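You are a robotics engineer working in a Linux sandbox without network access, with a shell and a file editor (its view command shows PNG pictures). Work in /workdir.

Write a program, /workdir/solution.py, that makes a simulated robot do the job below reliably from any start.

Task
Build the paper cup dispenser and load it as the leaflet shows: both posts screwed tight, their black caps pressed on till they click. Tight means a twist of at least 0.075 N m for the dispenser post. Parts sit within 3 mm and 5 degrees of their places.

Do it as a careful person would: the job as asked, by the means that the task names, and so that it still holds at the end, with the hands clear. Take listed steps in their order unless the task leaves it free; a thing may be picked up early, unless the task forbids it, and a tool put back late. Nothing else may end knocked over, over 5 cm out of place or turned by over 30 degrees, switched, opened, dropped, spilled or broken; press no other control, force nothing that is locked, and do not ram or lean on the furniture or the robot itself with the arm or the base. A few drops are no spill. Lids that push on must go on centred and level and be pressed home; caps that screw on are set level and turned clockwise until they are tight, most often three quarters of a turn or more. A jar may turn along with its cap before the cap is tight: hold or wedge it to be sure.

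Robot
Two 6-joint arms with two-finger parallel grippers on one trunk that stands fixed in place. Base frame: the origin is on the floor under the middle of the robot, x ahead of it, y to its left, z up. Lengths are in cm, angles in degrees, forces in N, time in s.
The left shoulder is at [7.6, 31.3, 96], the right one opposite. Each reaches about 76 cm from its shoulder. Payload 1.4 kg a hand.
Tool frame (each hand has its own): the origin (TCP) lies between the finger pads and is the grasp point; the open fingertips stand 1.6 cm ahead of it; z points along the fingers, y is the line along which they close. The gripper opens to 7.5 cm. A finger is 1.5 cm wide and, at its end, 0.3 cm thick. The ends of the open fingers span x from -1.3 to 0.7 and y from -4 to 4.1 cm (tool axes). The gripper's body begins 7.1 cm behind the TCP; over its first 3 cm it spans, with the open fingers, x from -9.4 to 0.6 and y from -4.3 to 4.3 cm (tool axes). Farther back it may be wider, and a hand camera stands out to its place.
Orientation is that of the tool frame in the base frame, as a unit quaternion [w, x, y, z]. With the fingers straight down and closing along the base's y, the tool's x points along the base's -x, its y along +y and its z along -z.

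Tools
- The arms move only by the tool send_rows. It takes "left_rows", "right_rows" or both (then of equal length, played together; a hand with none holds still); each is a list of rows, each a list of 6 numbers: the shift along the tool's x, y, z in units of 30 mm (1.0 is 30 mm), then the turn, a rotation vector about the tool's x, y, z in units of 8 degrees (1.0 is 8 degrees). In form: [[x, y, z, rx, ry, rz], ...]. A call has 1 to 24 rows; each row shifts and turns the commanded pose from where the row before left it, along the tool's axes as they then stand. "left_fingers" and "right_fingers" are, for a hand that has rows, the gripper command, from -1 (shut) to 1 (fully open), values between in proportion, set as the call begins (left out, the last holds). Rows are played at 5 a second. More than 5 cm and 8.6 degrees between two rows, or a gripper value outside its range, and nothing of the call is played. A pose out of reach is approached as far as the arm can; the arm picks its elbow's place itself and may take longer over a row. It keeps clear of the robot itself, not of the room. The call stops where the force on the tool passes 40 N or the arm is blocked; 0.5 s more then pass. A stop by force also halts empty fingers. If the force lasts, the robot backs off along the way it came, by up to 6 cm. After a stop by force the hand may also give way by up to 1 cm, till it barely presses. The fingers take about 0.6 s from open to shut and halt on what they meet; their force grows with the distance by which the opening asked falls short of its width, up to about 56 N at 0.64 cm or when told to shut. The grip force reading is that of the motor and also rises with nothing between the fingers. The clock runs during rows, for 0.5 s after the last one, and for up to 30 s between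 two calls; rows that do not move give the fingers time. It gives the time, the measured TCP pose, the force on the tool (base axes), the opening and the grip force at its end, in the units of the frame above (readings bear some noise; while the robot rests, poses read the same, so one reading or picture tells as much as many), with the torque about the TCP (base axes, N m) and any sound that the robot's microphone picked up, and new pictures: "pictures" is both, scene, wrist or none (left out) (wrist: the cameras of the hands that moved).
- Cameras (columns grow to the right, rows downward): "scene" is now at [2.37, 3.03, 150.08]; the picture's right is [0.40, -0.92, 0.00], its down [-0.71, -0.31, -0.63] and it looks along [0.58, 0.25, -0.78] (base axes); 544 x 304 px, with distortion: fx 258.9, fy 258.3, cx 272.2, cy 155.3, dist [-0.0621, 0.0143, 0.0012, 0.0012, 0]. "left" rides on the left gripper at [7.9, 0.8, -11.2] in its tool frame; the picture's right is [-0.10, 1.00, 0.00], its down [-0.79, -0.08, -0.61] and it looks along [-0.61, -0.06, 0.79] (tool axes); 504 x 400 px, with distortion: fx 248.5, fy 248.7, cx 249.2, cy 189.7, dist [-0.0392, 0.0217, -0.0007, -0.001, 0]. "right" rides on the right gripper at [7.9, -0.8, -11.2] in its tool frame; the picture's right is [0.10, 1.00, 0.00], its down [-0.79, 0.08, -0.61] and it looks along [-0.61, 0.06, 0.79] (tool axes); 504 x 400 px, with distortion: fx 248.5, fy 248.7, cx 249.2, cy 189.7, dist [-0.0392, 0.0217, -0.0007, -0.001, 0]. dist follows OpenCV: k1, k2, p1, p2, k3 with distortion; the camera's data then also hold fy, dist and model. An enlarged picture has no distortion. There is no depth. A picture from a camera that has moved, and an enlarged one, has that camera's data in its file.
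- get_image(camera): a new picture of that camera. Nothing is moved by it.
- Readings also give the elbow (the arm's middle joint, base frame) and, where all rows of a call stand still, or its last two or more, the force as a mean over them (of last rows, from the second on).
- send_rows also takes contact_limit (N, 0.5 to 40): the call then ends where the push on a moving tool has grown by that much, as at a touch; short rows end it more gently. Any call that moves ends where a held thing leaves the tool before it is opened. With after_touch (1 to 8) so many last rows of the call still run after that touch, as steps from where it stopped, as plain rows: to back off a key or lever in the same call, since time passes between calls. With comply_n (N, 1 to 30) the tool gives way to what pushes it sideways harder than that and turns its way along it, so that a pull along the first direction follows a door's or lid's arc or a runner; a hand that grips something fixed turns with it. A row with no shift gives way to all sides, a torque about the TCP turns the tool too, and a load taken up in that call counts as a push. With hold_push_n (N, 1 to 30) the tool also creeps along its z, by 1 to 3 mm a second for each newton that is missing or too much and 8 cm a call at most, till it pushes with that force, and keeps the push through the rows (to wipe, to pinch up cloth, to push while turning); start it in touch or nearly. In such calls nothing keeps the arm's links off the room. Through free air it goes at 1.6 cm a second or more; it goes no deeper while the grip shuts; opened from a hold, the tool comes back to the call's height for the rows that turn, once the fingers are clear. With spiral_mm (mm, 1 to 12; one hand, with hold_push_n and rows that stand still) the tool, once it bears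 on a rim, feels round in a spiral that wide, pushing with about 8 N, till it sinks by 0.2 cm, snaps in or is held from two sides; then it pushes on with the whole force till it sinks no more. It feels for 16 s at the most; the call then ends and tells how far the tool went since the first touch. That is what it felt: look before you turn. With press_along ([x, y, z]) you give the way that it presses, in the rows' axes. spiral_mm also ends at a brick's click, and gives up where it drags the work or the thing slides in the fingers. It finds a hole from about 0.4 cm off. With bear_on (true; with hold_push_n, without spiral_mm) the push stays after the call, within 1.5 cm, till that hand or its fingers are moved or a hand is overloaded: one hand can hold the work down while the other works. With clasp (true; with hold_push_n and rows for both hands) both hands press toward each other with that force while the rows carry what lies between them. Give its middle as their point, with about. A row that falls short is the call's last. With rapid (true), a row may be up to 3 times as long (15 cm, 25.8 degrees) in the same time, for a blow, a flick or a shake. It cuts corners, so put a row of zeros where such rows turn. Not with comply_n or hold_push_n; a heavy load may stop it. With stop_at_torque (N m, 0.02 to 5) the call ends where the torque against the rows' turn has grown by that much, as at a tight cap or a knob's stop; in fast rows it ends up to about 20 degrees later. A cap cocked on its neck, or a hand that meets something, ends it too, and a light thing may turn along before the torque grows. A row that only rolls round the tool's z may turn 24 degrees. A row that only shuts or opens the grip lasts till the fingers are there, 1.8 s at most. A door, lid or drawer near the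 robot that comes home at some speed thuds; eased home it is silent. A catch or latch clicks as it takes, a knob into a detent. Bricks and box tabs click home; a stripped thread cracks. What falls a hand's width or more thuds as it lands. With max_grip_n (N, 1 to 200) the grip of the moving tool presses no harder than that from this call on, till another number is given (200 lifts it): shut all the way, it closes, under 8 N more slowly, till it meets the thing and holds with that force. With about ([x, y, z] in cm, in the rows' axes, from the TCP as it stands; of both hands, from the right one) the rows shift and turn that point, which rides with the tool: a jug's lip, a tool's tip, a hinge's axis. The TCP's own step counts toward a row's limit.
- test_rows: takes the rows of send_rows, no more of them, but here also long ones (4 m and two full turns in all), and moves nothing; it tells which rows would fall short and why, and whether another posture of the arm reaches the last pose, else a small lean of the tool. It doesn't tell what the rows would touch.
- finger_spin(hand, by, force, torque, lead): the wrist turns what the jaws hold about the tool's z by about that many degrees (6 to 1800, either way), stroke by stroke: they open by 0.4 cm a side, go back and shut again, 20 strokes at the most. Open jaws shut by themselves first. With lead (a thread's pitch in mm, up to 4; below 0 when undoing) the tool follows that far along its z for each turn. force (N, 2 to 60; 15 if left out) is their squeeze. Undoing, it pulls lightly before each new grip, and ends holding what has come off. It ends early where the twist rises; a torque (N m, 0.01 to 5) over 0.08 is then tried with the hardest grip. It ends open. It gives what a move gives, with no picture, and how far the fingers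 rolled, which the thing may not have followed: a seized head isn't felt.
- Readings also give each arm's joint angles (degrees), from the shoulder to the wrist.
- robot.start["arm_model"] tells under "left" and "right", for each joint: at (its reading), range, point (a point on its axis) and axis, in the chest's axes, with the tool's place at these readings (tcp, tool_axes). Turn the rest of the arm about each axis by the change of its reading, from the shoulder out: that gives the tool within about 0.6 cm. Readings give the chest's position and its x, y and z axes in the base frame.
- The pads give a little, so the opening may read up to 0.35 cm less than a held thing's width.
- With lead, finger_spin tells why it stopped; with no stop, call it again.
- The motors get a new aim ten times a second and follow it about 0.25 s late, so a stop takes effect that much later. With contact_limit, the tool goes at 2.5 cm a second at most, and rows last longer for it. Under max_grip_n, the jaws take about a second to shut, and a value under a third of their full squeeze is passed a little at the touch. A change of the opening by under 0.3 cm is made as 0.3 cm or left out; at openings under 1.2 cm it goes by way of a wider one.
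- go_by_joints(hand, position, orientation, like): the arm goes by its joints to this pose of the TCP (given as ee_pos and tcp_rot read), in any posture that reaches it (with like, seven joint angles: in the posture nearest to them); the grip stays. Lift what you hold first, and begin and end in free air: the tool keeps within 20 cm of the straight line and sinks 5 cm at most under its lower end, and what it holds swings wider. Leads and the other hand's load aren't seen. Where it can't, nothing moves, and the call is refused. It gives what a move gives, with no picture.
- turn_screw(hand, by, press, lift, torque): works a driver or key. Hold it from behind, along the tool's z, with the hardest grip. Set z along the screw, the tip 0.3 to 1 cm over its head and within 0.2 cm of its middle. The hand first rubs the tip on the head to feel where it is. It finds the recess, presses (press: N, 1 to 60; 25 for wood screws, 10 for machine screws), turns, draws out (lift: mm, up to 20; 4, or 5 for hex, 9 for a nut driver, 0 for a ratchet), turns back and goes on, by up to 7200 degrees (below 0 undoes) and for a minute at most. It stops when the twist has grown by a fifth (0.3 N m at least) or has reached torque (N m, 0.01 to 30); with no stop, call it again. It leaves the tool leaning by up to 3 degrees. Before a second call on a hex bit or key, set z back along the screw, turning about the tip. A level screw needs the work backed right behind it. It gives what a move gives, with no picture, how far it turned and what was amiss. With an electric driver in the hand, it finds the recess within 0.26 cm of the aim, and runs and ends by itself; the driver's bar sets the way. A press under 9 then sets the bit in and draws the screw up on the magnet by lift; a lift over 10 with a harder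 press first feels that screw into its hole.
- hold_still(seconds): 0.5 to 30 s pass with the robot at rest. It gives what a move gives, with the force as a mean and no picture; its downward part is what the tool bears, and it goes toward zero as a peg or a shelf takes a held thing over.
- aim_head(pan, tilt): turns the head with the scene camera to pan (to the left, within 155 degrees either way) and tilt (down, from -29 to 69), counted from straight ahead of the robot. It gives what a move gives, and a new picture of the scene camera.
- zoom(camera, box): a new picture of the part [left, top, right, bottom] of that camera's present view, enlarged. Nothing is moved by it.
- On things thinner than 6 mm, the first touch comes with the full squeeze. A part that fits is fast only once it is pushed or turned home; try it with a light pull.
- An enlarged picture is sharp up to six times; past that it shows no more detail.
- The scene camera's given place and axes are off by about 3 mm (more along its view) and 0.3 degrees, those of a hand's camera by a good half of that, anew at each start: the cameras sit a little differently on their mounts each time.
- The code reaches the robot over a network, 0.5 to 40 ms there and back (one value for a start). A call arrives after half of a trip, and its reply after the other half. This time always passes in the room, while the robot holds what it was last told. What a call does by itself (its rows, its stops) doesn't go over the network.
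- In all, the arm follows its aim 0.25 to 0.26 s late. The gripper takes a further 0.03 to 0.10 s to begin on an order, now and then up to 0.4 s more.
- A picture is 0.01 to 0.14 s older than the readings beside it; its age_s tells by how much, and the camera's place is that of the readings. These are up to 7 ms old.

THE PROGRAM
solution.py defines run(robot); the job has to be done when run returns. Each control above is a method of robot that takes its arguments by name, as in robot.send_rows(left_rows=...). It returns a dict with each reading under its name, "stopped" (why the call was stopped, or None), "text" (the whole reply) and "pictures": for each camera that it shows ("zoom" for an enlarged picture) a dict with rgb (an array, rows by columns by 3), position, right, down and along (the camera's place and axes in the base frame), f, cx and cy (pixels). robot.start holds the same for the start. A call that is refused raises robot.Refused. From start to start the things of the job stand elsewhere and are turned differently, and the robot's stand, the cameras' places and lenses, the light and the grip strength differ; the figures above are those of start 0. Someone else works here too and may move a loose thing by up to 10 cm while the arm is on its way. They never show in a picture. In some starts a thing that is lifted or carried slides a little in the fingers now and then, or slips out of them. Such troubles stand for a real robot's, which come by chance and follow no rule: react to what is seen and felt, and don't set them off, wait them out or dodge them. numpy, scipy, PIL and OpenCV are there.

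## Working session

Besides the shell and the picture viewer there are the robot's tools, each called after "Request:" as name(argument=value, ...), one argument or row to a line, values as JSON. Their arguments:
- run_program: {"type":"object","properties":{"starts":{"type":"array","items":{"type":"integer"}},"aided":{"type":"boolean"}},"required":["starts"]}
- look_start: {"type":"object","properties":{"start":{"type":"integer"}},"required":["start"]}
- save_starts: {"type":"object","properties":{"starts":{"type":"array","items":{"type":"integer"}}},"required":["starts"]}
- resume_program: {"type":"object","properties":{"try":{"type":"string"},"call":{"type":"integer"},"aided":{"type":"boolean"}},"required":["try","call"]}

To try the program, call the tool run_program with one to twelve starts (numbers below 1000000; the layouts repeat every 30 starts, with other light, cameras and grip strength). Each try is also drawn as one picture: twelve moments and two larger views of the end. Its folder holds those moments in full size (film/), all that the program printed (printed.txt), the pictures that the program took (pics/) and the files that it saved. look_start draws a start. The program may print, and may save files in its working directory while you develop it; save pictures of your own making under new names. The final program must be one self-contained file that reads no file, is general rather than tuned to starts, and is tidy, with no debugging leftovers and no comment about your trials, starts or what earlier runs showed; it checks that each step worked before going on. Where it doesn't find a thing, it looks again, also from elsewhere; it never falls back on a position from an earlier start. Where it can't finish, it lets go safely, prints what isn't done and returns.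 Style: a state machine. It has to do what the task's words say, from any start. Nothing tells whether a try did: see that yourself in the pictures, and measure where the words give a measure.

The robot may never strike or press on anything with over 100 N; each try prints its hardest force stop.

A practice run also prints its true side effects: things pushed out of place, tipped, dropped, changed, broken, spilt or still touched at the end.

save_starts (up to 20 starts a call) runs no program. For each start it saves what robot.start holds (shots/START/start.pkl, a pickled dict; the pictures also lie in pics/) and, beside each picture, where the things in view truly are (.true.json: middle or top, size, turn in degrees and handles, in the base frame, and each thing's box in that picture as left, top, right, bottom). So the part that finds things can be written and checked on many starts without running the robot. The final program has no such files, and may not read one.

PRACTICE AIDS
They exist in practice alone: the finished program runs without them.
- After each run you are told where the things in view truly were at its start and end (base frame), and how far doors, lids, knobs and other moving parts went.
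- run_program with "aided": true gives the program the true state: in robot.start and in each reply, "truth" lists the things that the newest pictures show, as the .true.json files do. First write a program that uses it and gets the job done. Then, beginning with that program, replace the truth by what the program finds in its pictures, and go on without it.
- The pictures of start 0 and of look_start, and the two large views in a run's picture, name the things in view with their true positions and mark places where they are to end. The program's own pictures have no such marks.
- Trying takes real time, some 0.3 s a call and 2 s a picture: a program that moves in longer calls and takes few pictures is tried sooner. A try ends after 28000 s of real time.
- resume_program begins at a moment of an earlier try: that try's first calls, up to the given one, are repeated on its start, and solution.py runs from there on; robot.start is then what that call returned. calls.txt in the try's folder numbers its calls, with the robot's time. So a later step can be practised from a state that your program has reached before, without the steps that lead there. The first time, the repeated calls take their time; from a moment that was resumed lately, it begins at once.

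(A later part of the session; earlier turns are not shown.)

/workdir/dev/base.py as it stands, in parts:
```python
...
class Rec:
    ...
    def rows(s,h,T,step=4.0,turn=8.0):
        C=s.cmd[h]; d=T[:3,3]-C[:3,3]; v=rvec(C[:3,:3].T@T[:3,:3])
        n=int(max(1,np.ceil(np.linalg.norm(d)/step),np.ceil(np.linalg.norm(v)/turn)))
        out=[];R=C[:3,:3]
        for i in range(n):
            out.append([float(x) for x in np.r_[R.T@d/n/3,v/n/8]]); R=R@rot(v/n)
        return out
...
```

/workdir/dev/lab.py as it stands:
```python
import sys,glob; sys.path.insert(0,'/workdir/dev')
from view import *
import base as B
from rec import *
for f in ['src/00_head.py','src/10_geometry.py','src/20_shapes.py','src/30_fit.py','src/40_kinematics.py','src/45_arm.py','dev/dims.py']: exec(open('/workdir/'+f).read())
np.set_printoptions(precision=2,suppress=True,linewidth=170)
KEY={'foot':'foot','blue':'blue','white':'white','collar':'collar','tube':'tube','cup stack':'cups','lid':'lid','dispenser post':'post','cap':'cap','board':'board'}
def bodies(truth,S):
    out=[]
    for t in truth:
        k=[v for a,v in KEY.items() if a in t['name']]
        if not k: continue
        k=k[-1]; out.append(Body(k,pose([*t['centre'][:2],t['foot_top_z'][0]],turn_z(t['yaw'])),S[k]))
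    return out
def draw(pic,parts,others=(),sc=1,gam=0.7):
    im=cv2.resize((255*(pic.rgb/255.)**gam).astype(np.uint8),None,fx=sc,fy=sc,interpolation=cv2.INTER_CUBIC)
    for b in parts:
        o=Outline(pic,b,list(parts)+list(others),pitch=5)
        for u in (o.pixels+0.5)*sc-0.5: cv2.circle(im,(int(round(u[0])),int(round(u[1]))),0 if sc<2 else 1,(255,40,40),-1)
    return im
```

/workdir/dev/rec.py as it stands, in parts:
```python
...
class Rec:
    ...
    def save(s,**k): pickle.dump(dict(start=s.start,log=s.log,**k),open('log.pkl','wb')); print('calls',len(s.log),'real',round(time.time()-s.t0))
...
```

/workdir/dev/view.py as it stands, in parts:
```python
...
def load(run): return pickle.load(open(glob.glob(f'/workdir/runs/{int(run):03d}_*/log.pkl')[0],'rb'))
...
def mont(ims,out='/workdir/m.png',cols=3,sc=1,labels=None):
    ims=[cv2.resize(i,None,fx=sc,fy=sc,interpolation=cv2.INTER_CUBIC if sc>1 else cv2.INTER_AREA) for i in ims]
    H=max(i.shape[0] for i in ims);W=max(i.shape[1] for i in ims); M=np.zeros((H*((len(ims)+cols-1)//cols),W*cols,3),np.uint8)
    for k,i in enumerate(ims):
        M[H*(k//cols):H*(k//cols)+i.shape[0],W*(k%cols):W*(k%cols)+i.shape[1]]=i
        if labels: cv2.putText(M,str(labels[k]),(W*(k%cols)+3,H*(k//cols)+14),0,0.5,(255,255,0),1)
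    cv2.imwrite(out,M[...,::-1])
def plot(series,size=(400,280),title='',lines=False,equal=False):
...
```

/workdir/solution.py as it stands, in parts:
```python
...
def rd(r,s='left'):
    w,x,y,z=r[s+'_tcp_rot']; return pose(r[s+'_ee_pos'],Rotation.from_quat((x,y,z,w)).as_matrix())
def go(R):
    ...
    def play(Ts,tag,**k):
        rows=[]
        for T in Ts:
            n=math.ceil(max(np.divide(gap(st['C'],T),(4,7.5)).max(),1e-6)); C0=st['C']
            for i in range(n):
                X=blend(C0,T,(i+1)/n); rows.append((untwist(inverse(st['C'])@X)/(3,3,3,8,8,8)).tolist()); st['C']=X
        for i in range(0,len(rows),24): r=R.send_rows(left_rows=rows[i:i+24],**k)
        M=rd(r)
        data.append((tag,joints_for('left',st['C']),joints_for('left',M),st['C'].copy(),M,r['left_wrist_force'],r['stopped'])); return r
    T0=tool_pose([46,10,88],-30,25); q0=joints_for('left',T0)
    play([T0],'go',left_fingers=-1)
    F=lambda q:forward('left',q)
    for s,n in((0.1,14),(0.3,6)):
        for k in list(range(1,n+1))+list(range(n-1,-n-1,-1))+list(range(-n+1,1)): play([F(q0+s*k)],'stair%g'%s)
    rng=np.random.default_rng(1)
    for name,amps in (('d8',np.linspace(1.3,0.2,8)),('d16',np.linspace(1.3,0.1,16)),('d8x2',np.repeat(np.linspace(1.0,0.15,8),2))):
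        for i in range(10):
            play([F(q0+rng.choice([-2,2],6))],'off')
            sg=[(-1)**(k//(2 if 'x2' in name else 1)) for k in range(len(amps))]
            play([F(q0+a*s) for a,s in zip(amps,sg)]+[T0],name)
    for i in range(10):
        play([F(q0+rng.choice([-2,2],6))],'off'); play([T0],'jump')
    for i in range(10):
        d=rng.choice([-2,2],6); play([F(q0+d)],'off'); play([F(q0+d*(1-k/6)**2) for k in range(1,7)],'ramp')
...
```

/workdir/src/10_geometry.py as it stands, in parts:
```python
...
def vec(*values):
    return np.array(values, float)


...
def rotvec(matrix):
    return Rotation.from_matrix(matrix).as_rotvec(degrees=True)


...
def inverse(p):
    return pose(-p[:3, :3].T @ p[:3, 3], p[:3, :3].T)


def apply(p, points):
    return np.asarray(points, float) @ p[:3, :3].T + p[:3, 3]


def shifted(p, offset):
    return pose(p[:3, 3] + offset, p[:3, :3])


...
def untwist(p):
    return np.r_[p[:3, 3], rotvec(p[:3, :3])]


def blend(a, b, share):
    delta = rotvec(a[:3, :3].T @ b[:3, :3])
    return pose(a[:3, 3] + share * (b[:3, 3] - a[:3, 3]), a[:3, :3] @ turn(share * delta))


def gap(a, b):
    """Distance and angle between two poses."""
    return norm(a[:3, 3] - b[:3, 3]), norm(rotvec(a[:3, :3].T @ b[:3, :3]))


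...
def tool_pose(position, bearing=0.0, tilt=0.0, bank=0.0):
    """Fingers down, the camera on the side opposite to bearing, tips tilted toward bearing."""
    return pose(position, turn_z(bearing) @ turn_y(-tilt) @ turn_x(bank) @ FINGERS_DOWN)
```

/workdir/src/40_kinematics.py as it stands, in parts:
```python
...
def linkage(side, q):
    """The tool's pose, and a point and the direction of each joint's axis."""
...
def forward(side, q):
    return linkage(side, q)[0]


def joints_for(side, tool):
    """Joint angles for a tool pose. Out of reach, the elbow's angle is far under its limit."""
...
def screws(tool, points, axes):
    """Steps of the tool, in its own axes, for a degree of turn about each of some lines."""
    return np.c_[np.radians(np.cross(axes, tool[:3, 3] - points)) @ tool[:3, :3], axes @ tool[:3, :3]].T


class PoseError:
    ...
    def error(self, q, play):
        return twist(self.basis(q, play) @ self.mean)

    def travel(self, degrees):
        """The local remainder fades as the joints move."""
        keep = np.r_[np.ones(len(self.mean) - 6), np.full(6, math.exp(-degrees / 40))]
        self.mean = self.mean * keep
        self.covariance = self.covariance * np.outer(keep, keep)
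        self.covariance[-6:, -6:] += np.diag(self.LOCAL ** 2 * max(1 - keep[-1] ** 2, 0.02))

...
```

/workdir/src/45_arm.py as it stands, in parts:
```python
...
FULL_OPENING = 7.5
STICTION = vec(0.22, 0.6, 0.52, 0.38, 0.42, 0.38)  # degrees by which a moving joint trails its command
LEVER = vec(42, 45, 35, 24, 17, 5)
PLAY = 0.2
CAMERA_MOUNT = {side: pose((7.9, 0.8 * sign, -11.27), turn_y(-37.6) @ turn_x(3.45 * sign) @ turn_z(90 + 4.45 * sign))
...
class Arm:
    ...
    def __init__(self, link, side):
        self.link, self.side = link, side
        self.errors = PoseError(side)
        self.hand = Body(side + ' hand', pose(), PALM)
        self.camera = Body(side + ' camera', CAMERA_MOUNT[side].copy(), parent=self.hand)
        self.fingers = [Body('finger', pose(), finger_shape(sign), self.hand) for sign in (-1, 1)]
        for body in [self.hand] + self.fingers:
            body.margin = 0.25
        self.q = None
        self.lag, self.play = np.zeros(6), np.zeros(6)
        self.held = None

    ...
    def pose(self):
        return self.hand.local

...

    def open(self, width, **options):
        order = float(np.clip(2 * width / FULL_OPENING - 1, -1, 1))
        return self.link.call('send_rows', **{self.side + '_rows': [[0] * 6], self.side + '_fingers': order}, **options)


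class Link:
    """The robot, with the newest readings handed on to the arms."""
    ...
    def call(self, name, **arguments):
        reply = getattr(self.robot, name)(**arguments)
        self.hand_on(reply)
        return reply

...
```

Request:
run_program(
  starts=[13],
)

```text
start 13: the program crashed; ended at 104 s after 103 calls; force stops 0; side effects: none; picture: runs/008_start13/film.png
truly, at the start (base frame, cm): dispenser foot middle [49.5, 2.9, 74.1], turned -78.0 degrees; blue ring plate middle [44.3, 37.0, 75.0], turned 0.0 degrees; rubber collar middle [47.3, 26.0, 74.9], turned -90.0 degrees; clear dispenser tube middle [64.7, 34.3, 78.0], turned -90.0 degrees; white ring plate middle [44.3, -24.0, 75.0], turned 0.0 degrees; tasting cup stack middle [70.8, -15.1, 78.6], turned 122.0 degrees; dispenser lid middle [45.3, -15.5, 75.2], turned 104.0 degrees; dispenser post middle [57.8, 38.5, 83.1], turned -90.0 degrees; dispenser post middle [57.8, -25.5, 83.1], turned -90.0 degrees; post cap middle [42.4, 16.2, 74.0], turned -153.0 degrees; post cap middle [35.4, -12.0, 74.8], turned 56.0 degrees; first dispenser parts board middle [48.3, 31.5, 73.9], turned -90.0 degrees; second dispenser parts board middle [48.3, -18.5, 73.9], turned -90.0 degrees
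truly, at the end (base frame, cm): dispenser foot middle [49.5, 2.9, 74.1], turned -78.0 degrees; blue ring plate middle [44.3, 37.0, 75.0], turned 0.0 degrees; rubber collar middle [47.3, 26.0, 74.9], turned -90.0 degrees; clear dispenser tube middle [64.7, 34.3, 78.0], turned -90.0 degrees; white ring plate middle [44.3, -24.0, 75.0], turned 0.0 degrees; tasting cup stack middle [70.8, -15.1, 78.6], turned 122.0 degrees; dispenser lid middle [45.3, -15.5, 75.2], turned 104.0 degrees; dispenser post middle [57.8, 38.5, 83.1], turned -90.0 degrees; dispenser post middle [57.8, -25.5, 83.1], turned -90.0 degrees; post cap middle [42.4, 16.2, 74.0], turned -153.0 degrees; post cap middle [35.4, -12.0, 74.8], turned 56.0 degrees; first dispenser parts board middle [48.3, 31.5, 73.9], turned -90.0 degrees; second dispenser parts board middle [48.3, -18.5, 73.9], turned -90.0 degrees; dispenser leaflet middle [81.8, 14.1, 86.3], turned -83.0 degrees
calls 102 real 117
Traceback (most recent call last):
  File "solution.py", line 4, in run
    try: go(R)
         ~~^^^
  File "solution.py", line 28, in go
    play([F(q0+a*s) for a,s in zip(amps,sg)]+[T0],name)
    ~~~~^^^^^^^^^^^^^^^^^^^^^^^^^^^^^^^^^^^^^^^^^^^^^^^
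  File "solution.py", line 16, in play
    r=R.send_rows(left_rows=rows,**k); M=rd(r)
  File "/workdir/dev/rec.py", line 6, in f
    r=getattr(s.robot,name)(**k)
Refused: the rows must be a list of 1 to 24 entries
```

```bash
cd /workdir; python3 - <<'E'
s=open('solution.py').read()
s=s.replace("r=R.send_rows(left_rows=rows,**k); M=rd(r)","for i in range(0,len(rows),24): r=R.send_rows(left_rows=rows[i:i+24],**k)\n        M=rd(r)")
s=s.replace("('d8',np.linspace(2,0.2,8)),('d16',np.linspace(2,0.1,16))","('d8',np.linspace(1.3,0.2,8)),('d16',np.linspace(1.3,0.1,16))")
open('solution.py','w').write(s)
E
```

```text
(no output)
```

Request:
run_program(
  starts=[13],
  aided=true,
)

```text
start 13: the program ran to its end; ended at 257 s after 198 calls; force stops 0; side effects: none; picture: runs/009_start13/film.png
truly, at the start (base frame, cm): dispenser foot middle [49.5, 2.9, 74.1], turned -78.0 degrees; blue ring plate middle [44.3, 37.0, 75.0], turned 0.0 degrees; rubber collar middle [47.3, 26.0, 74.9], turned -90.0 degrees; clear dispenser tube middle [64.7, 34.3, 78.0], turned -90.0 degrees; white ring plate middle [44.3, -24.0, 75.0], turned 0.0 degrees; tasting cup stack middle [70.8, -15.1, 78.6], turned 122.0 degrees; dispenser lid middle [45.3, -15.5, 75.2], turned 104.0 degrees; dispenser post middle [57.8, 38.5, 83.1], turned -90.0 degrees; dispenser post middle [57.8, -25.5, 83.1], turned -90.0 degrees; post cap middle [42.4, 16.2, 74.0], turned -153.0 degrees; post cap middle [35.4, -12.0, 74.8], turned 56.0 degrees; first dispenser parts board middle [48.3, 31.5, 73.9], turned -90.0 degrees; second dispenser parts board middle [48.3, -18.5, 73.9], turned -90.0 degrees
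truly, at the end (base frame, cm): dispenser foot middle [49.5, 2.9, 74.1], turned -78.0 degrees; blue ring plate middle [44.3, 37.0, 75.0], turned 0.0 degrees; rubber collar middle [47.3, 26.0, 74.9], turned -90.0 degrees; clear dispenser tube middle [64.7, 34.3, 78.0], turned -90.0 degrees; white ring plate middle [44.3, -24.0, 75.0], turned 0.0 degrees; tasting cup stack middle [70.8, -15.1, 78.6], turned 122.0 degrees; dispenser lid middle [45.3, -15.5, 75.2], turned 104.0 degrees; dispenser post middle [57.8, 38.5, 83.1], turned -90.0 degrees; dispenser post middle [57.8, -25.5, 83.1], turned -90.0 degrees; post cap middle [42.4, 16.2, 74.0], turned -153.0 degrees; post cap middle [35.4, -12.0, 74.8], turned 56.0 degrees; second dispenser parts board middle [48.3, -18.5, 73.9], turned -90.0 degrees; first dispenser parts board middle [48.3, 31.5, 73.9], turned -90.0 degrees; dispenser leaflet middle [81.8, 14.1, 86.3], turned -83.0 degrees
calls 198 real 248
```

```bash
cd /workdir; cat > t.py <<'E'
exec(open('/workdir/dev/lab.py').read())
d=pickle.load(open('runs/009_start13/fine.pkl','rb'))
q0=d[0][1]
ims=[]
for j in range(6):
    ims.append(plot([([e[1][j]-q0[j] for e in d if e[0]==t],[e[2][j]-q0[j] for e in d if e[0]==t]) for t in ('stair0.1','stair0.3')],lines=True,title='j%d'%j))
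mont(ims)
for t in ('d8','d16','d8x2','jump','ramp'):
    E=np.array([e[2]-e[1] for e in d if e[0]==t]); P=np.array([(e[4]-e[3])[:3,3] for e in d if e[0]==t])
    print(t,E.mean(0),E.std(0),P.mean(0),P.std(0))
for e in d:
    if e[0]=='press': print(e[3][:3,3],e[4][:3,3],e[5],e[1]-e[2],e[6])
E
python3 t.py
```

```text
d8 [-0.14  0.02  0.01  0.1   0.07  0.17] [0.06 0.17 0.19 0.19 0.11 0.1 ] [-0.09 -0.07 -0.03] [0.1  0.08 0.12]
d16 [-0.17  0.07  0.09 -0.05  0.15  0.33] [0.07 0.14 0.18 0.21 0.14 0.11] [-0.09 -0.08 -0.09] [0.08 0.06 0.13]
d8x2 [-0.14  0.13  0.22 -0.28  0.12  0.39] [0.08 0.12 0.19 0.17 0.09 0.08] [-0.07 -0.08 -0.18] [0.1  0.07 0.14]
jump [-0.12 -0.08  0.65 -0.38  0.07  0.11] [0.28 0.85 0.5  0.46 0.36 0.26] [-0.21  0.02 -0.24] [0.31 0.15 0.69]
ramp [-0.16  0.13  0.25 -0.22  0.15  0.33] [0.21 0.69 0.44 0.27 0.38 0.38] [-0.11 -0.06 -0.2 ] [0.27 0.25 0.58]
[38.   6.  76.5] [38.07  5.63 77.06] [0.2, 0.3, 1.3] [ 0.17  0.81  0.06 -0.09  0.41 -0.16] None
[38.  6. 76.] [38.15  5.59 76.65] [0.3, -0.3, 0.6] [ 0.17  0.87  0.21 -0.18  0.37 -0.14] None
[38.   6.  75.5] [38.21  5.56 76.04] [-0.4, -0.8, 1.6] [ 0.17  0.53  0.53 -0.32  0.29 -0.25] None
[38.  6. 75.] [38.12  5.54 75.6 ] [1.0, -0.8, 1.8] [ 0.28  0.72  0.35 -0.34  0.28 -0.24] None
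[38.   6.  74.5] [38.17  5.61 74.95] [1.7, -2.1, 0.7] [ 0.13  0.46  0.41 -0.23  0.34 -0.22] None
[38.  6. 74.] [38.21  5.53 74.71] [-0.6, 0.2, 4.1] [ 0.18  0.88  0.37 -0.36  0.35 -0.26] None
[38.   6.  73.5] [38.22  5.54 74.7 ] [-1.5, 0.0, 6.0] [ 0.16  1.61  0.46 -1.18  0.36 -0.24] None
[38.  6. 73.] [38.21  5.52 74.67] [-2.9, 2.2, 9.4] [ 0.19  2.32  0.54 -1.97  0.35 -0.27] None
[38.   6.  72.5] [38.21  5.51 74.63] [-3.8, 1.9, 12.3] [ 0.2   3.03  0.59 -2.73  0.34 -0.29] None
[38.  6. 72.] [38.2   5.5  74.59] [-5.3, 3.8, 14.7] [ 0.22  3.76  0.6  -3.47  0.34 -0.3 ] None
[38.   6.  71.5] [38.18  5.47 74.58] [-7.0, 5.5, 18.0] [ 0.28  4.53  0.61 -4.25  0.33 -0.35] None
[38.  6. 71.] [38.19  5.52 74.54] [-6.9, 4.6, 21.6] [ 0.24  5.22  0.71 -5.19  0.27 -0.31] None
[38.   6.  70.5] [38.21  5.54 74.52] [-7.5, 5.9, 23.1] [ 0.2   6.    0.68 -5.93  0.28 -0.27] None
[38.  6. 70.] [38.22  5.55 74.5 ] [-8.5, 6.7, 26.9] [ 0.19  6.63  0.96 -7.09  0.27 -0.26] None
[38.   6.  69.5] [38.2   5.49 74.5 ] [-11.4, 7.0, 30.2] [ 0.25  7.36  1.08 -8.06  0.29 -0.33] None
```

View /workdir/m.png

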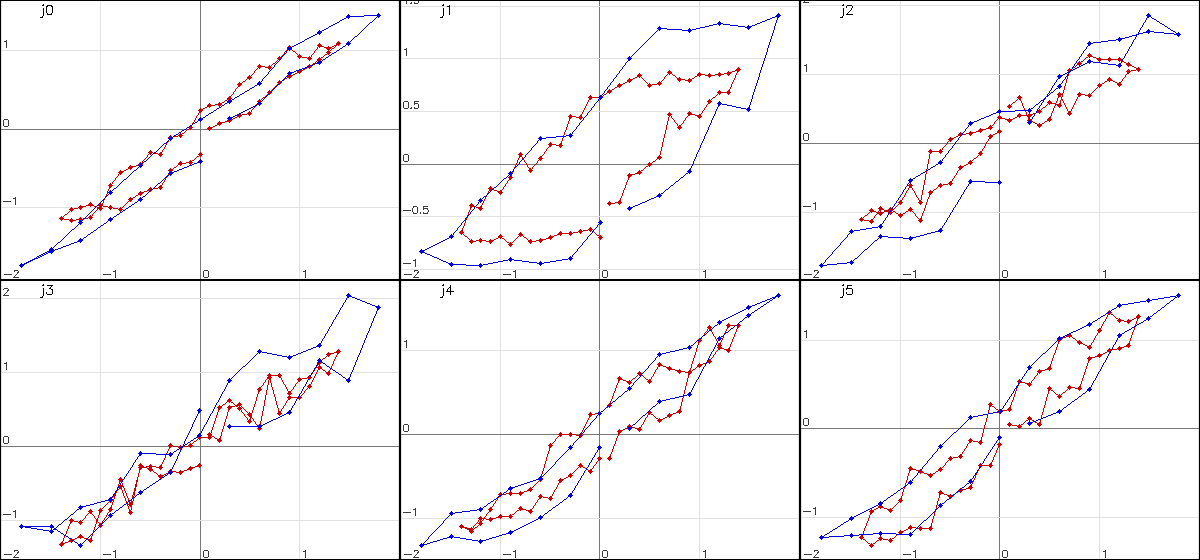

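```bash
cd /workdir; cat > t.py <<'E'
exec(open('/workdir/dev/lab.py').read())
d=pickle.load(open('runs/009_start13/fine.pkl','rb')); L=load(9)
J=np.array([e['reply']['left_joint angles'] for e in L['log']]); Q=np.array([e[2] for e in d]); print(J.shape,Q.shape)
n=81; J=J[:n]; Q=Q[:n]
print(J[:3],Q[:3])
G=np.c_[-J[:,0],J[:,1],J[:,3],J[:,4],90-J[:,5],J[:,6]]
for j in range(6): print(j,np.polyfit(G[:,j],Q[:,j],1),np.std(Q[:,j]-np.polyval(np.polyfit(G[:,j],Q[:,j],1),G[:,j])))
q0=d[0][1]; C=np.array([e[1] for e in d[:n]])-q0
mont([plot([(C[1:57,j],G[1:57,j]-G[0,j]),(C[57:,j],G[57:,j]-G[0,j])],lines=True,title='j%d'%j) for j in range(6)])
P=np.array([e[4][:3,3] for e in d[:n]]); print(P[12:28].T)
E
python3 t.py; cat runs/007_start13/pics/022_zoom.json
```

```text
(198, 7) (198, 6)
[[26.4 27.8  0.  93.6 33.9 88.2 -3.4]
 [26.3 27.9  0.  93.6 33.9 88.2 -3.3]
 [26.2 28.   0.  93.6 33.9 88.5 -3.3]] [[-26.43  27.88  93.49  34.    -1.74  -3.45]
 [-26.31  27.92  93.55  33.89  -1.84  -3.29]
 [-26.24  27.93  93.68  33.81  -1.52  -3.32]]
0 [1.01 0.27] 0.03490115868425995
1 [ 1.01 -0.26] 0.05259151509960792
2 [1.   0.21] 0.08767359789684022
3 [ 1.01 -0.27] 0.0837843940703201
4 [-0.97 -0.04] 0.05637886807002134
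5 [ 0.98 -0.06] 0.048312781080949475
[[45.48 45.44 45.35 45.31 45.3  45.35 45.35 45.4  45.32 45.32 45.68 45.76 45.73 45.66 45.68 45.84]
 [11.27 11.35 11.56 11.53 11.49 11.39 11.37 11.34 11.26 11.17 11.02 10.83 10.8  10.66 10.6  10.44]
 [86.95 86.86 86.67 86.66 86.64 86.67 86.66 86.69 86.72 86.72 87.07 87.1  87.08 87.14 87.18 87.3 ]]
{"position": [36.83, 14.76, 89.51], "right": [0.6977, 0.716, 0.0225], "down": [0.3862, -0.4025, 0.83], "along": [0.6033, -0.5704, -0.5574], "f": 576.6, "cx": 228.3, "cy": 361.0, "age_s": 0.083}
```

View /workdir/m.png

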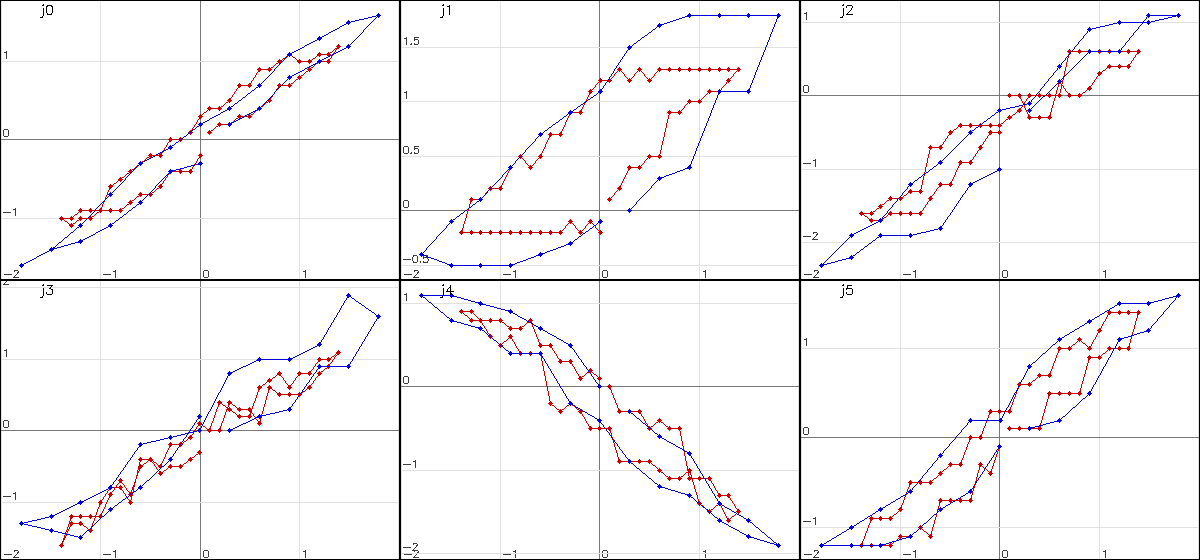

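```bash
cd /workdir; python3 - <<'E'
import pickle,glob
for s in (0,13,7):
    S=pickle.load(open(f'shots/{s}/start.pkl','rb'))
    exec(open('/workdir/dev/lab.py').read())
    for side in ('left','right'):
        w,x,y,z=S[side+'_tcp_rot']; T=pose(S[side+'_ee_pos'],Rotation.from_quat((x,y,z,w)).as_matrix())
        print(side,S[side+'_joint angles'],joints_for(side,T),S['chest position'])
L=load(6)
for e in L['log'][::9]:
    r=e['state']
    for side in ('left','right'):
        w,x,y,z=r[side+'_tcp_rot']; T=pose(r[side+'_ee_pos'],Rotation.from_quat((x,y,z,w)).as_matrix())
        print(side,r[side+'_joint angles'],joints_for(side,T))
E
```

```text
left [-39.0, 4.2, 0.0, 95.4, 80.2, 90.5, -38.9] [ 38.97   4.22  95.38  80.21   0.43 -38.85] [-0.01, -0.0, 96.02]
right [-27.3, 5.2, 0.0, 98.6, 76.2, 90.5, -27.1] [-27.29   5.24  98.47  76.28  -0.51  27.17] [-0.01, -0.0, 96.02]
left [-26.3, 5.4, 0.0, 101.4, 73.0, 90.7, -26.0] [ 26.33   5.37 101.43  73.01   0.67 -25.99] [-0.0, 0.01, 95.99]
right [27.1, 9.4, 0.0, 87.2, 83.2, 89.7, 27.2] [ 27.1    9.43  87.16  83.25   0.31 -27.1 ] [-0.0, 0.01, 95.99]
left [35.0, 22.7, 0.0, 83.7, 73.4, 90.4, 34.9] [-34.99  22.64  83.87  73.34   0.38  34.88] [0.0, 0.02, 96.0]
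right [26.3, 7.9, 0.0, 88.1, 83.6, 89.5, 26.3] [ 26.25   7.85  88.2   83.6    0.46 -26.25] [0.0, 0.02, 96.0]
left [-37.2, 5.1, 0.0, 97.2, 77.9, 90.5, -37.1] [ 37.14   5.1   97.21  77.92   0.46 -37.03]
right [27.1, 9.4, 0.0, 87.2, 83.2, 89.7, 27.2] [ 27.07   9.41  87.19  83.25   0.31 -27.18]
left [-10.1, 32.7, 0.0, 89.8, 57.4, 89.6, -10.5] [ 10.12  32.64  89.78  57.41  -0.38 -10.58]
right [-37.4, 4.6, 0.0, 97.2, 78.3, 90.5, -37.0] [-37.38   4.55  97.31  78.21  -0.48  37.04]
left [1.3, 13.1, 0.0, 121.4, 19.4, 81.5, -16.3] [ -1.27  13.1  121.36  19.53  -8.62 -16.42]
right [-37.4, 4.7, 0.0, 97.2, 78.3, 90.5, -37.0] [-37.37   4.57  97.29  78.21  -0.48  37.03]
left [20.9, 25.9, 0.0, 128.4, -2.8, 90.1, 1.2] [-20.89  25.89 128.38  -2.82   0.05   1.28]
right [-37.4, 4.7, 0.0, 97.2, 78.3, 90.5, -37.0] [-37.37   4.6   97.26  78.21  -0.48  37.03]
left [-13.4, 23.4, 0.0, 125.3, -18.4, 80.0, -8.5] [ 13.41  23.42 125.35 -18.42 -10.14  -8.58]
right [-37.4, 4.7, 0.0, 97.1, 78.3, 90.4, -37.0] [-37.42   4.64  97.19  78.24  -0.48  37.08]
left [2.8, 38.9, 0.0, 97.8, 1.1, 108.8, 20.1] [-2.79 38.88 97.84  1.12 18.82 20.15]
right [-37.4, 4.7, 0.0, 97.1, 78.3, 90.4, -37.0] [-37.42   4.64  97.19  78.24  -0.48  37.08]
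left [-9.0, 8.9, 0.0, 102.4, 69.7, 90.0, -8.8] [  9.03   9.03 102.33  69.81  -0.05  -8.68]
right [-37.4, 4.7, 0.0, 97.1, 78.3, 90.4, -37.0] [-37.41   4.66  97.17  78.24  -0.48  37.06]
left [-37.5, 4.7, 0.0, 97.2, 78.0, 90.5, -37.4] [ 37.46   4.79  97.06  78.06   0.5  -37.46]
right [8.3, 32.4, 0.0, 90.1, 57.2, 89.4, 8.2] [ 8.38 32.37 90.12 57.2   0.53 -8.16]
left [-37.5, 4.7, 0.0, 97.1, 78.0, 90.5, -37.4] [ 37.45   4.8   97.04  78.06   0.5  -37.45]
right [25.4, 15.2, 0.0, 118.8, 21.2, 101.2, 22.6] [ 25.29  15.23 118.75  21.31 -11.12 -22.61]
left [-37.5, 4.8, 0.0, 97.1, 78.0, 90.5, -37.5] [ 37.45   4.83  96.98  78.09   0.5  -37.45]
right [31.9, 17.9, 0.0, 139.2, -5.7, 90.8, 2.0] [ 31.91  17.9  139.23  -5.68  -0.87  -2.04]
left [-37.5, 4.8, 0.0, 97.1, 78.0, 90.5, -37.5] [ 37.44   4.88  96.91  78.11   0.5  -37.45]
right [14.3, 42.1, 0.0, 86.3, 0.8, 93.6, 2.9] [14.31 42.09 86.27  0.86 -3.57 -2.83]
```

```bash
cd /workdir; python3 - <<'E'
s=open('src/45_arm.py').read()
a=s.index("        self.q = None\n"); b=s.index("    def open(self, width")
new='''        self.q = self.aim = None
        self.lead, self.bias, self.play = np.zeros(6), np.zeros(6), np.zeros(6)
        self.held = None

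    @property
    def pose(self):
        return self.hand.local

    def take_readings(self, reply):
        self.opening, self.force = reply[self.side + '_gripper_width'], vec(*reply[self.side + '_wrist_force'])
        self.squeeze = reply[self.side + '_grasp_force']
        q = (vec(*reply[self.side + '_joint angles'])[[0, 1, 3, 4, 5, 6]] - (0, 0, 0, 0, 90, 0)) * JOINT_SIGN[self.side]
        tool, points, axes = linkage(self.side, q)
        shifts = tool[:3, :3] @ screws(tool, points, axes)[:3]
        miss = reply[self.side + '_ee_pos'] - tool[:3, 3]
        q = q + shifts.T @ np.linalg.solve(shifts @ shifts.T + 0.01 * np.eye(3), miss)
        if self.q is None:
            self.aim = q
        elif np.abs(q - self.q).max() > 0.12:
            self.play = np.clip(self.play + (q - self.q) / PLAY, -1, 1)
            self.errors.travel(norm(q - self.q))
        self.q, self.read = q, forward(self.side, q)
        for finger, sign in zip(self.fingers, (-1, 1)):
            finger.local = pose((0, sign * self.opening / 2, 0))
        self.update_pose()

    def update_pose(self):
        self.hand.local = self.read @ self.errors.error(self.q, self.play)

    def joints(self, target):
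        """The joint readings at which the hand truly has this pose."""
        q, play = joints_for(self.side, target), self.play
        for _ in range(3):
            q = joints_for(self.side, target @ inverse(self.errors.error(q, play)))
            play = np.clip(self.play + (q - self.q) / PLAY, -1, 1)
        return q

    def command(self, aims, **options):
        """Sends the motors' aim through a list of joint angles."""
        rows, last = [], forward(self.side, self.aim)
        for goal in forward(self.side, np.array(aims)):
            count = math.ceil(max(np.divide(gap(last, goal), (4.9, 8.4)).max(), 1e-6))
            for target in [blend(last, goal, (k + 1) / count) for k in range(count)]:
                rows.append((untwist(inverse(last) @ target) / (3, 3, 3, 8, 8, 8)).tolist())
                last = target
        self.aim = aims[-1]
        for first in range(0, len(rows), 24):
            reply = self.link.call('send_rows', **{self.side + '_rows': rows[first:first + 24]}, **options)
            if reply['stopped']:
                self.forget_aim()
                break
        return reply

    def forget_aim(self):
        self.aim, self.lead = self.q + self.bias, np.zeros(6)

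    def run(self, path, free=True, **options):
        """Moves through a list of joint angles, leading each joint by its friction."""
        before, aims = self.q, []
        for q in path:
            moving = np.abs(q - before) > 0.03
            self.lead = np.where(moving, np.sign(q - before) * FRICTION, self.lead)
            aims.append(q + self.bias + self.lead)
            before = q
        reply = self.command(aims, **options)
        if free and not reply['stopped']:
            self.bias = self.bias + 0.6 * np.clip(path[-1] - self.q, -0.8, 0.8)
        return reply

    def line(self, target, step=3.5, turn_step=7.5, **options):
        """Moves the hand straight to a pose."""
        count = math.ceil(max(np.divide(gap(self.pose, target), (step, turn_step)).max(), 1e-6))
        return self.run([self.joints(blend(self.pose, target, (k + 1) / count)) for k in range(count)], **options)

    def best_nudge(self, target, point, slack):
        """The joint steps that promise most, given that every joint that moves adds some scatter."""
        tool, points, axes = linkage(self.side, self.q)
        here = apply(self.pose, point)
        effect = np.c_[np.radians(np.cross(axes, here - points)), axes].T / slack[:, None]
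        miss = np.r_[apply(target, point) - here, rotvec(target[:3, :3] @ self.pose[:3, :3].T)] / slack
        best, least = None, miss @ miss
        for chosen in itertools.product((False, True), repeat=6):
            if any(chosen):
                columns = effect[:, list(chosen)]
                steps = np.linalg.solve(columns.T @ columns + 0.3 * np.eye(sum(chosen)), columns.T @ miss)
                cost = norm(miss - columns @ steps) ** 2 + norm(columns * SCATTER[list(chosen)]) ** 2
                if cost < least:
                    best, least = np.zeros(6), cost
                    best[list(chosen)] = steps
        return best, norm(miss)

    def settle(self, target, point=(0, 0, 0), slack=(0.04, 0.04, 0.2, 0.8, 0.8, 0.8), tries=10):
        """Nudges the joints until a point of the hand is within some slack of where the target has it."""
        for _ in range(tries):
            steps, miss = self.best_nudge(target, point, vec(*slack))
            if steps is None or miss < 1:
                return True
            moving, goal = steps != 0, self.q + steps
            reverse = moving & (np.sign(steps) != np.sign(self.lead))
            self.lead = np.where(moving, np.sign(steps) * FRICTION, self.lead)
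            aim = self.aim + 0.9 * steps + reverse * self.lead * 1.4
            self.command([self.aim + (aim - self.aim) * share for share in (0.7, 1)])
            self.bias = np.where(moving, np.clip(self.aim - self.q - self.lead, self.bias - 0.15, self.bias + 0.15), self.bias)
        return False

    def miss(self, target, point=(0, 0, 0)):
        return apply(target, point) - apply(self.pose, point)

'''
s=s[:a]+new+s[b:]
s=s.replace('''STICTION = vec(0.22, 0.6, 0.52, 0.38, 0.42, 0.38)  # degrees by which a moving joint trails its command
LEVER = vec(42, 45, 35, 24, 17, 5)
''','''JOINT_SIGN = {'left': vec(-1, 1, 1, 1, 1, 1), 'right': vec(1, 1, 1, 1, -1, -1)}
FRICTION = vec(0.19, 0.62, 0.35, 0.2, 0.3, 0.3)  # degrees by which a moving joint trails its aim
SCATTER = vec(0.035, 0.12, 0.25, 0.07, 0.07, 0.08)
''')
open('src/45_arm.py','w').write(s)
E
cat > solution.py <<'E'
exec(open('/workdir/dev/lab.py').read())
def run(robot):
    R=Rec(robot)
    try: go(R)
    finally: R.save()
def go(R):
    link=Link(R); rng=np.random.default_rng(0)
    for side,T0 in (('left',tool_pose([48,7,84],-30,25)),('right',tool_pose([50,2,95],40,35))):
        a=link.arms[side]; home=a.pose.copy()
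        for i in range(10):
            T=shifted(T0,rng.normal(0,0.15 if i%2 else 1.5,3)) if i%2==0 else shifted(T,rng.normal(0,0.1,3)*(1,1,0)-(0,0,0.4))
            if i%2==0: a.line(T)
            seq=[norm(a.miss(T)[:2])]
            for k in range(8):
                n=len(R.log)
                if a.settle(T,tries=1): break
                seq.append(norm(a.miss(T)[:2]))
            print(i,np.array(seq),a.miss(T),'%.1f'%gap(a.pose,T)[1])
        print(a.bias)
        a.line(home)
E
```

```text
(no output)
```

Request:
run_program(
  starts=[13],
  aided=true,
)

```text
start 13: the program ran to its end; ended at 145 s after 147 calls; force stops 0; side effects: none; picture: runs/010_start13/film.png
truly, at the start (base frame, cm): dispenser foot middle [49.5, 2.9, 74.1], turned -78.0 degrees; blue ring plate middle [44.3, 37.0, 75.0], turned 0.0 degrees; rubber collar middle [47.3, 26.0, 74.9], turned -90.0 degrees; clear dispenser tube middle [64.7, 34.3, 78.0], turned -90.0 degrees; white ring plate middle [44.3, -24.0, 75.0], turned 0.0 degrees; tasting cup stack middle [70.8, -15.1, 78.6], turned 122.0 degrees; dispenser lid middle [45.3, -15.5, 75.2], turned 104.0 degrees; dispenser post middle [57.8, 38.5, 83.1], turned -90.0 degrees; dispenser post middle [57.8, -25.5, 83.1], turned -90.0 degrees; post cap middle [42.4, 16.2, 74.0], turned -153.0 degrees; post cap middle [35.4, -12.0, 74.8], turned 56.0 degrees; first dispenser parts board middle [48.3, 31.5, 73.9], turned -90.0 degrees; second dispenser parts board middle [48.3, -18.5, 73.9], turned -90.0 degrees
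truly, at the end (base frame, cm): dispenser foot middle [49.5, 2.9, 74.1], turned -78.0 degrees; blue ring plate middle [44.3, 37.0, 75.0], turned 0.0 degrees; rubber collar middle [47.3, 26.0, 74.9], turned -90.0 degrees; clear dispenser tube middle [64.7, 34.3, 78.0], turned -90.0 degrees; white ring plate middle [44.3, -24.0, 75.0], turned 0.0 degrees; tasting cup stack middle [70.8, -15.1, 78.6], turned 122.0 degrees; dispenser lid middle [45.3, -15.5, 75.2], turned 104.0 degrees; dispenser post middle [57.8, 38.5, 83.1], turned -90.0 degrees; dispenser post middle [57.8, -25.5, 83.1], turned -90.0 degrees; post cap middle [42.4, 16.2, 74.0], turned -153.0 degrees; post cap middle [35.4, -12.0, 74.8], turned 56.0 degrees; first dispenser parts board middle [48.3, 31.5, 73.9], turned -90.0 degrees; second dispenser parts board middle [48.3, -18.5, 73.9], turned -90.0 degrees
0 [0.23 0.05 0.14 0.06 0.06 0.08 0.14 0.08 0.04] [ 0.03 -0.02  0.03] 0.7
1 [0.08 0.12 0.07 0.05 0.04 0.05 0.19 0.18 0.06] [ 0.04 -0.04  0.2 ] 0.8
2 [0.1  0.14 0.05 0.04 0.03] [ 0.02 -0.02 -0.06] 0.4
3 [0.14 0.07 0.06 0.07 0.04 0.1  0.02 0.02 0.01] [ 0.01 -0.   -0.02] 0.9
4 [0.3  0.33 0.08 0.04 0.06 0.14 0.09 0.09 0.08] [-0.05  0.07  0.01] 0.5
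5 [0.12 0.16 0.08 0.1  0.11 0.11 0.19 0.05 0.06] [ 0.04 -0.05  0.11] 0.6
6 [0.15 0.12 0.21 0.18 0.17 0.07 0.04 0.02] [ 0.02 -0.01  0.01] 0.5
7 [0.17 0.03 0.02 0.14 0.08 0.1  0.08 0.06 0.05] [-0.02 -0.05 -0.02] 0.1
8 [0.27 0.07 0.05 0.06 0.06 0.04 0.04 0.03] [-0.02  0.01  0.02] 0.5
9 [0.12 0.05 0.05 0.05 0.08 0.09 0.01] [ 0.01 -0.    0.11] 0.7
[ 0.03 -0.06  0.1  -0.13 -0.05  0.1 ]
0 [0.38 0.28 0.28 0.19 0.06 0.07 0.02] [-0.02  0.    0.08] 0.2
1 [0.04 0.05 0.1  0.04 0.04] [-0.04 -0.01 -0.01] 0.3
2 [0.11 0.09 0.17 0.17 0.1  0.08 0.05 0.02] [-0.01 -0.01  0.15] 0.4
3 [0.19 0.21 0.01 0.08 0.07 0.04 0.1  0.05 0.13] [-0.11 -0.06 -0.05] 0.6
4 [0.19 0.13 0.09 0.02] [-0.02  0.    0.03] 0.4
5 [0.16 0.05 0.06 0.01 0.04 0.1  0.14 0.16 0.08] [-0.08 -0.01 -0.19] 0.4
6 [0.1  0.05 0.02 0.02 0.05 0.08 0.05 0.06 0.1 ] [0.09 0.04 0.17] 0.4
7 [0.05 0.09 0.04 0.12 0.09 0.15 0.14 0.01 0.25] [-0.18 -0.17 -0.74] 0.5
8 [0.16 0.15 0.19 0.03] [ 0.03 -0.    0.02] 0.4
9 [0.16 0.21 0.19 0.08 0.17 0.04 0.05 0.12 0.03] [ 0.   -0.03  0.05] 0.2
[-0.14 -0.28  0.57  0.28 -0.07 -0.16]
calls 147 real 144
```

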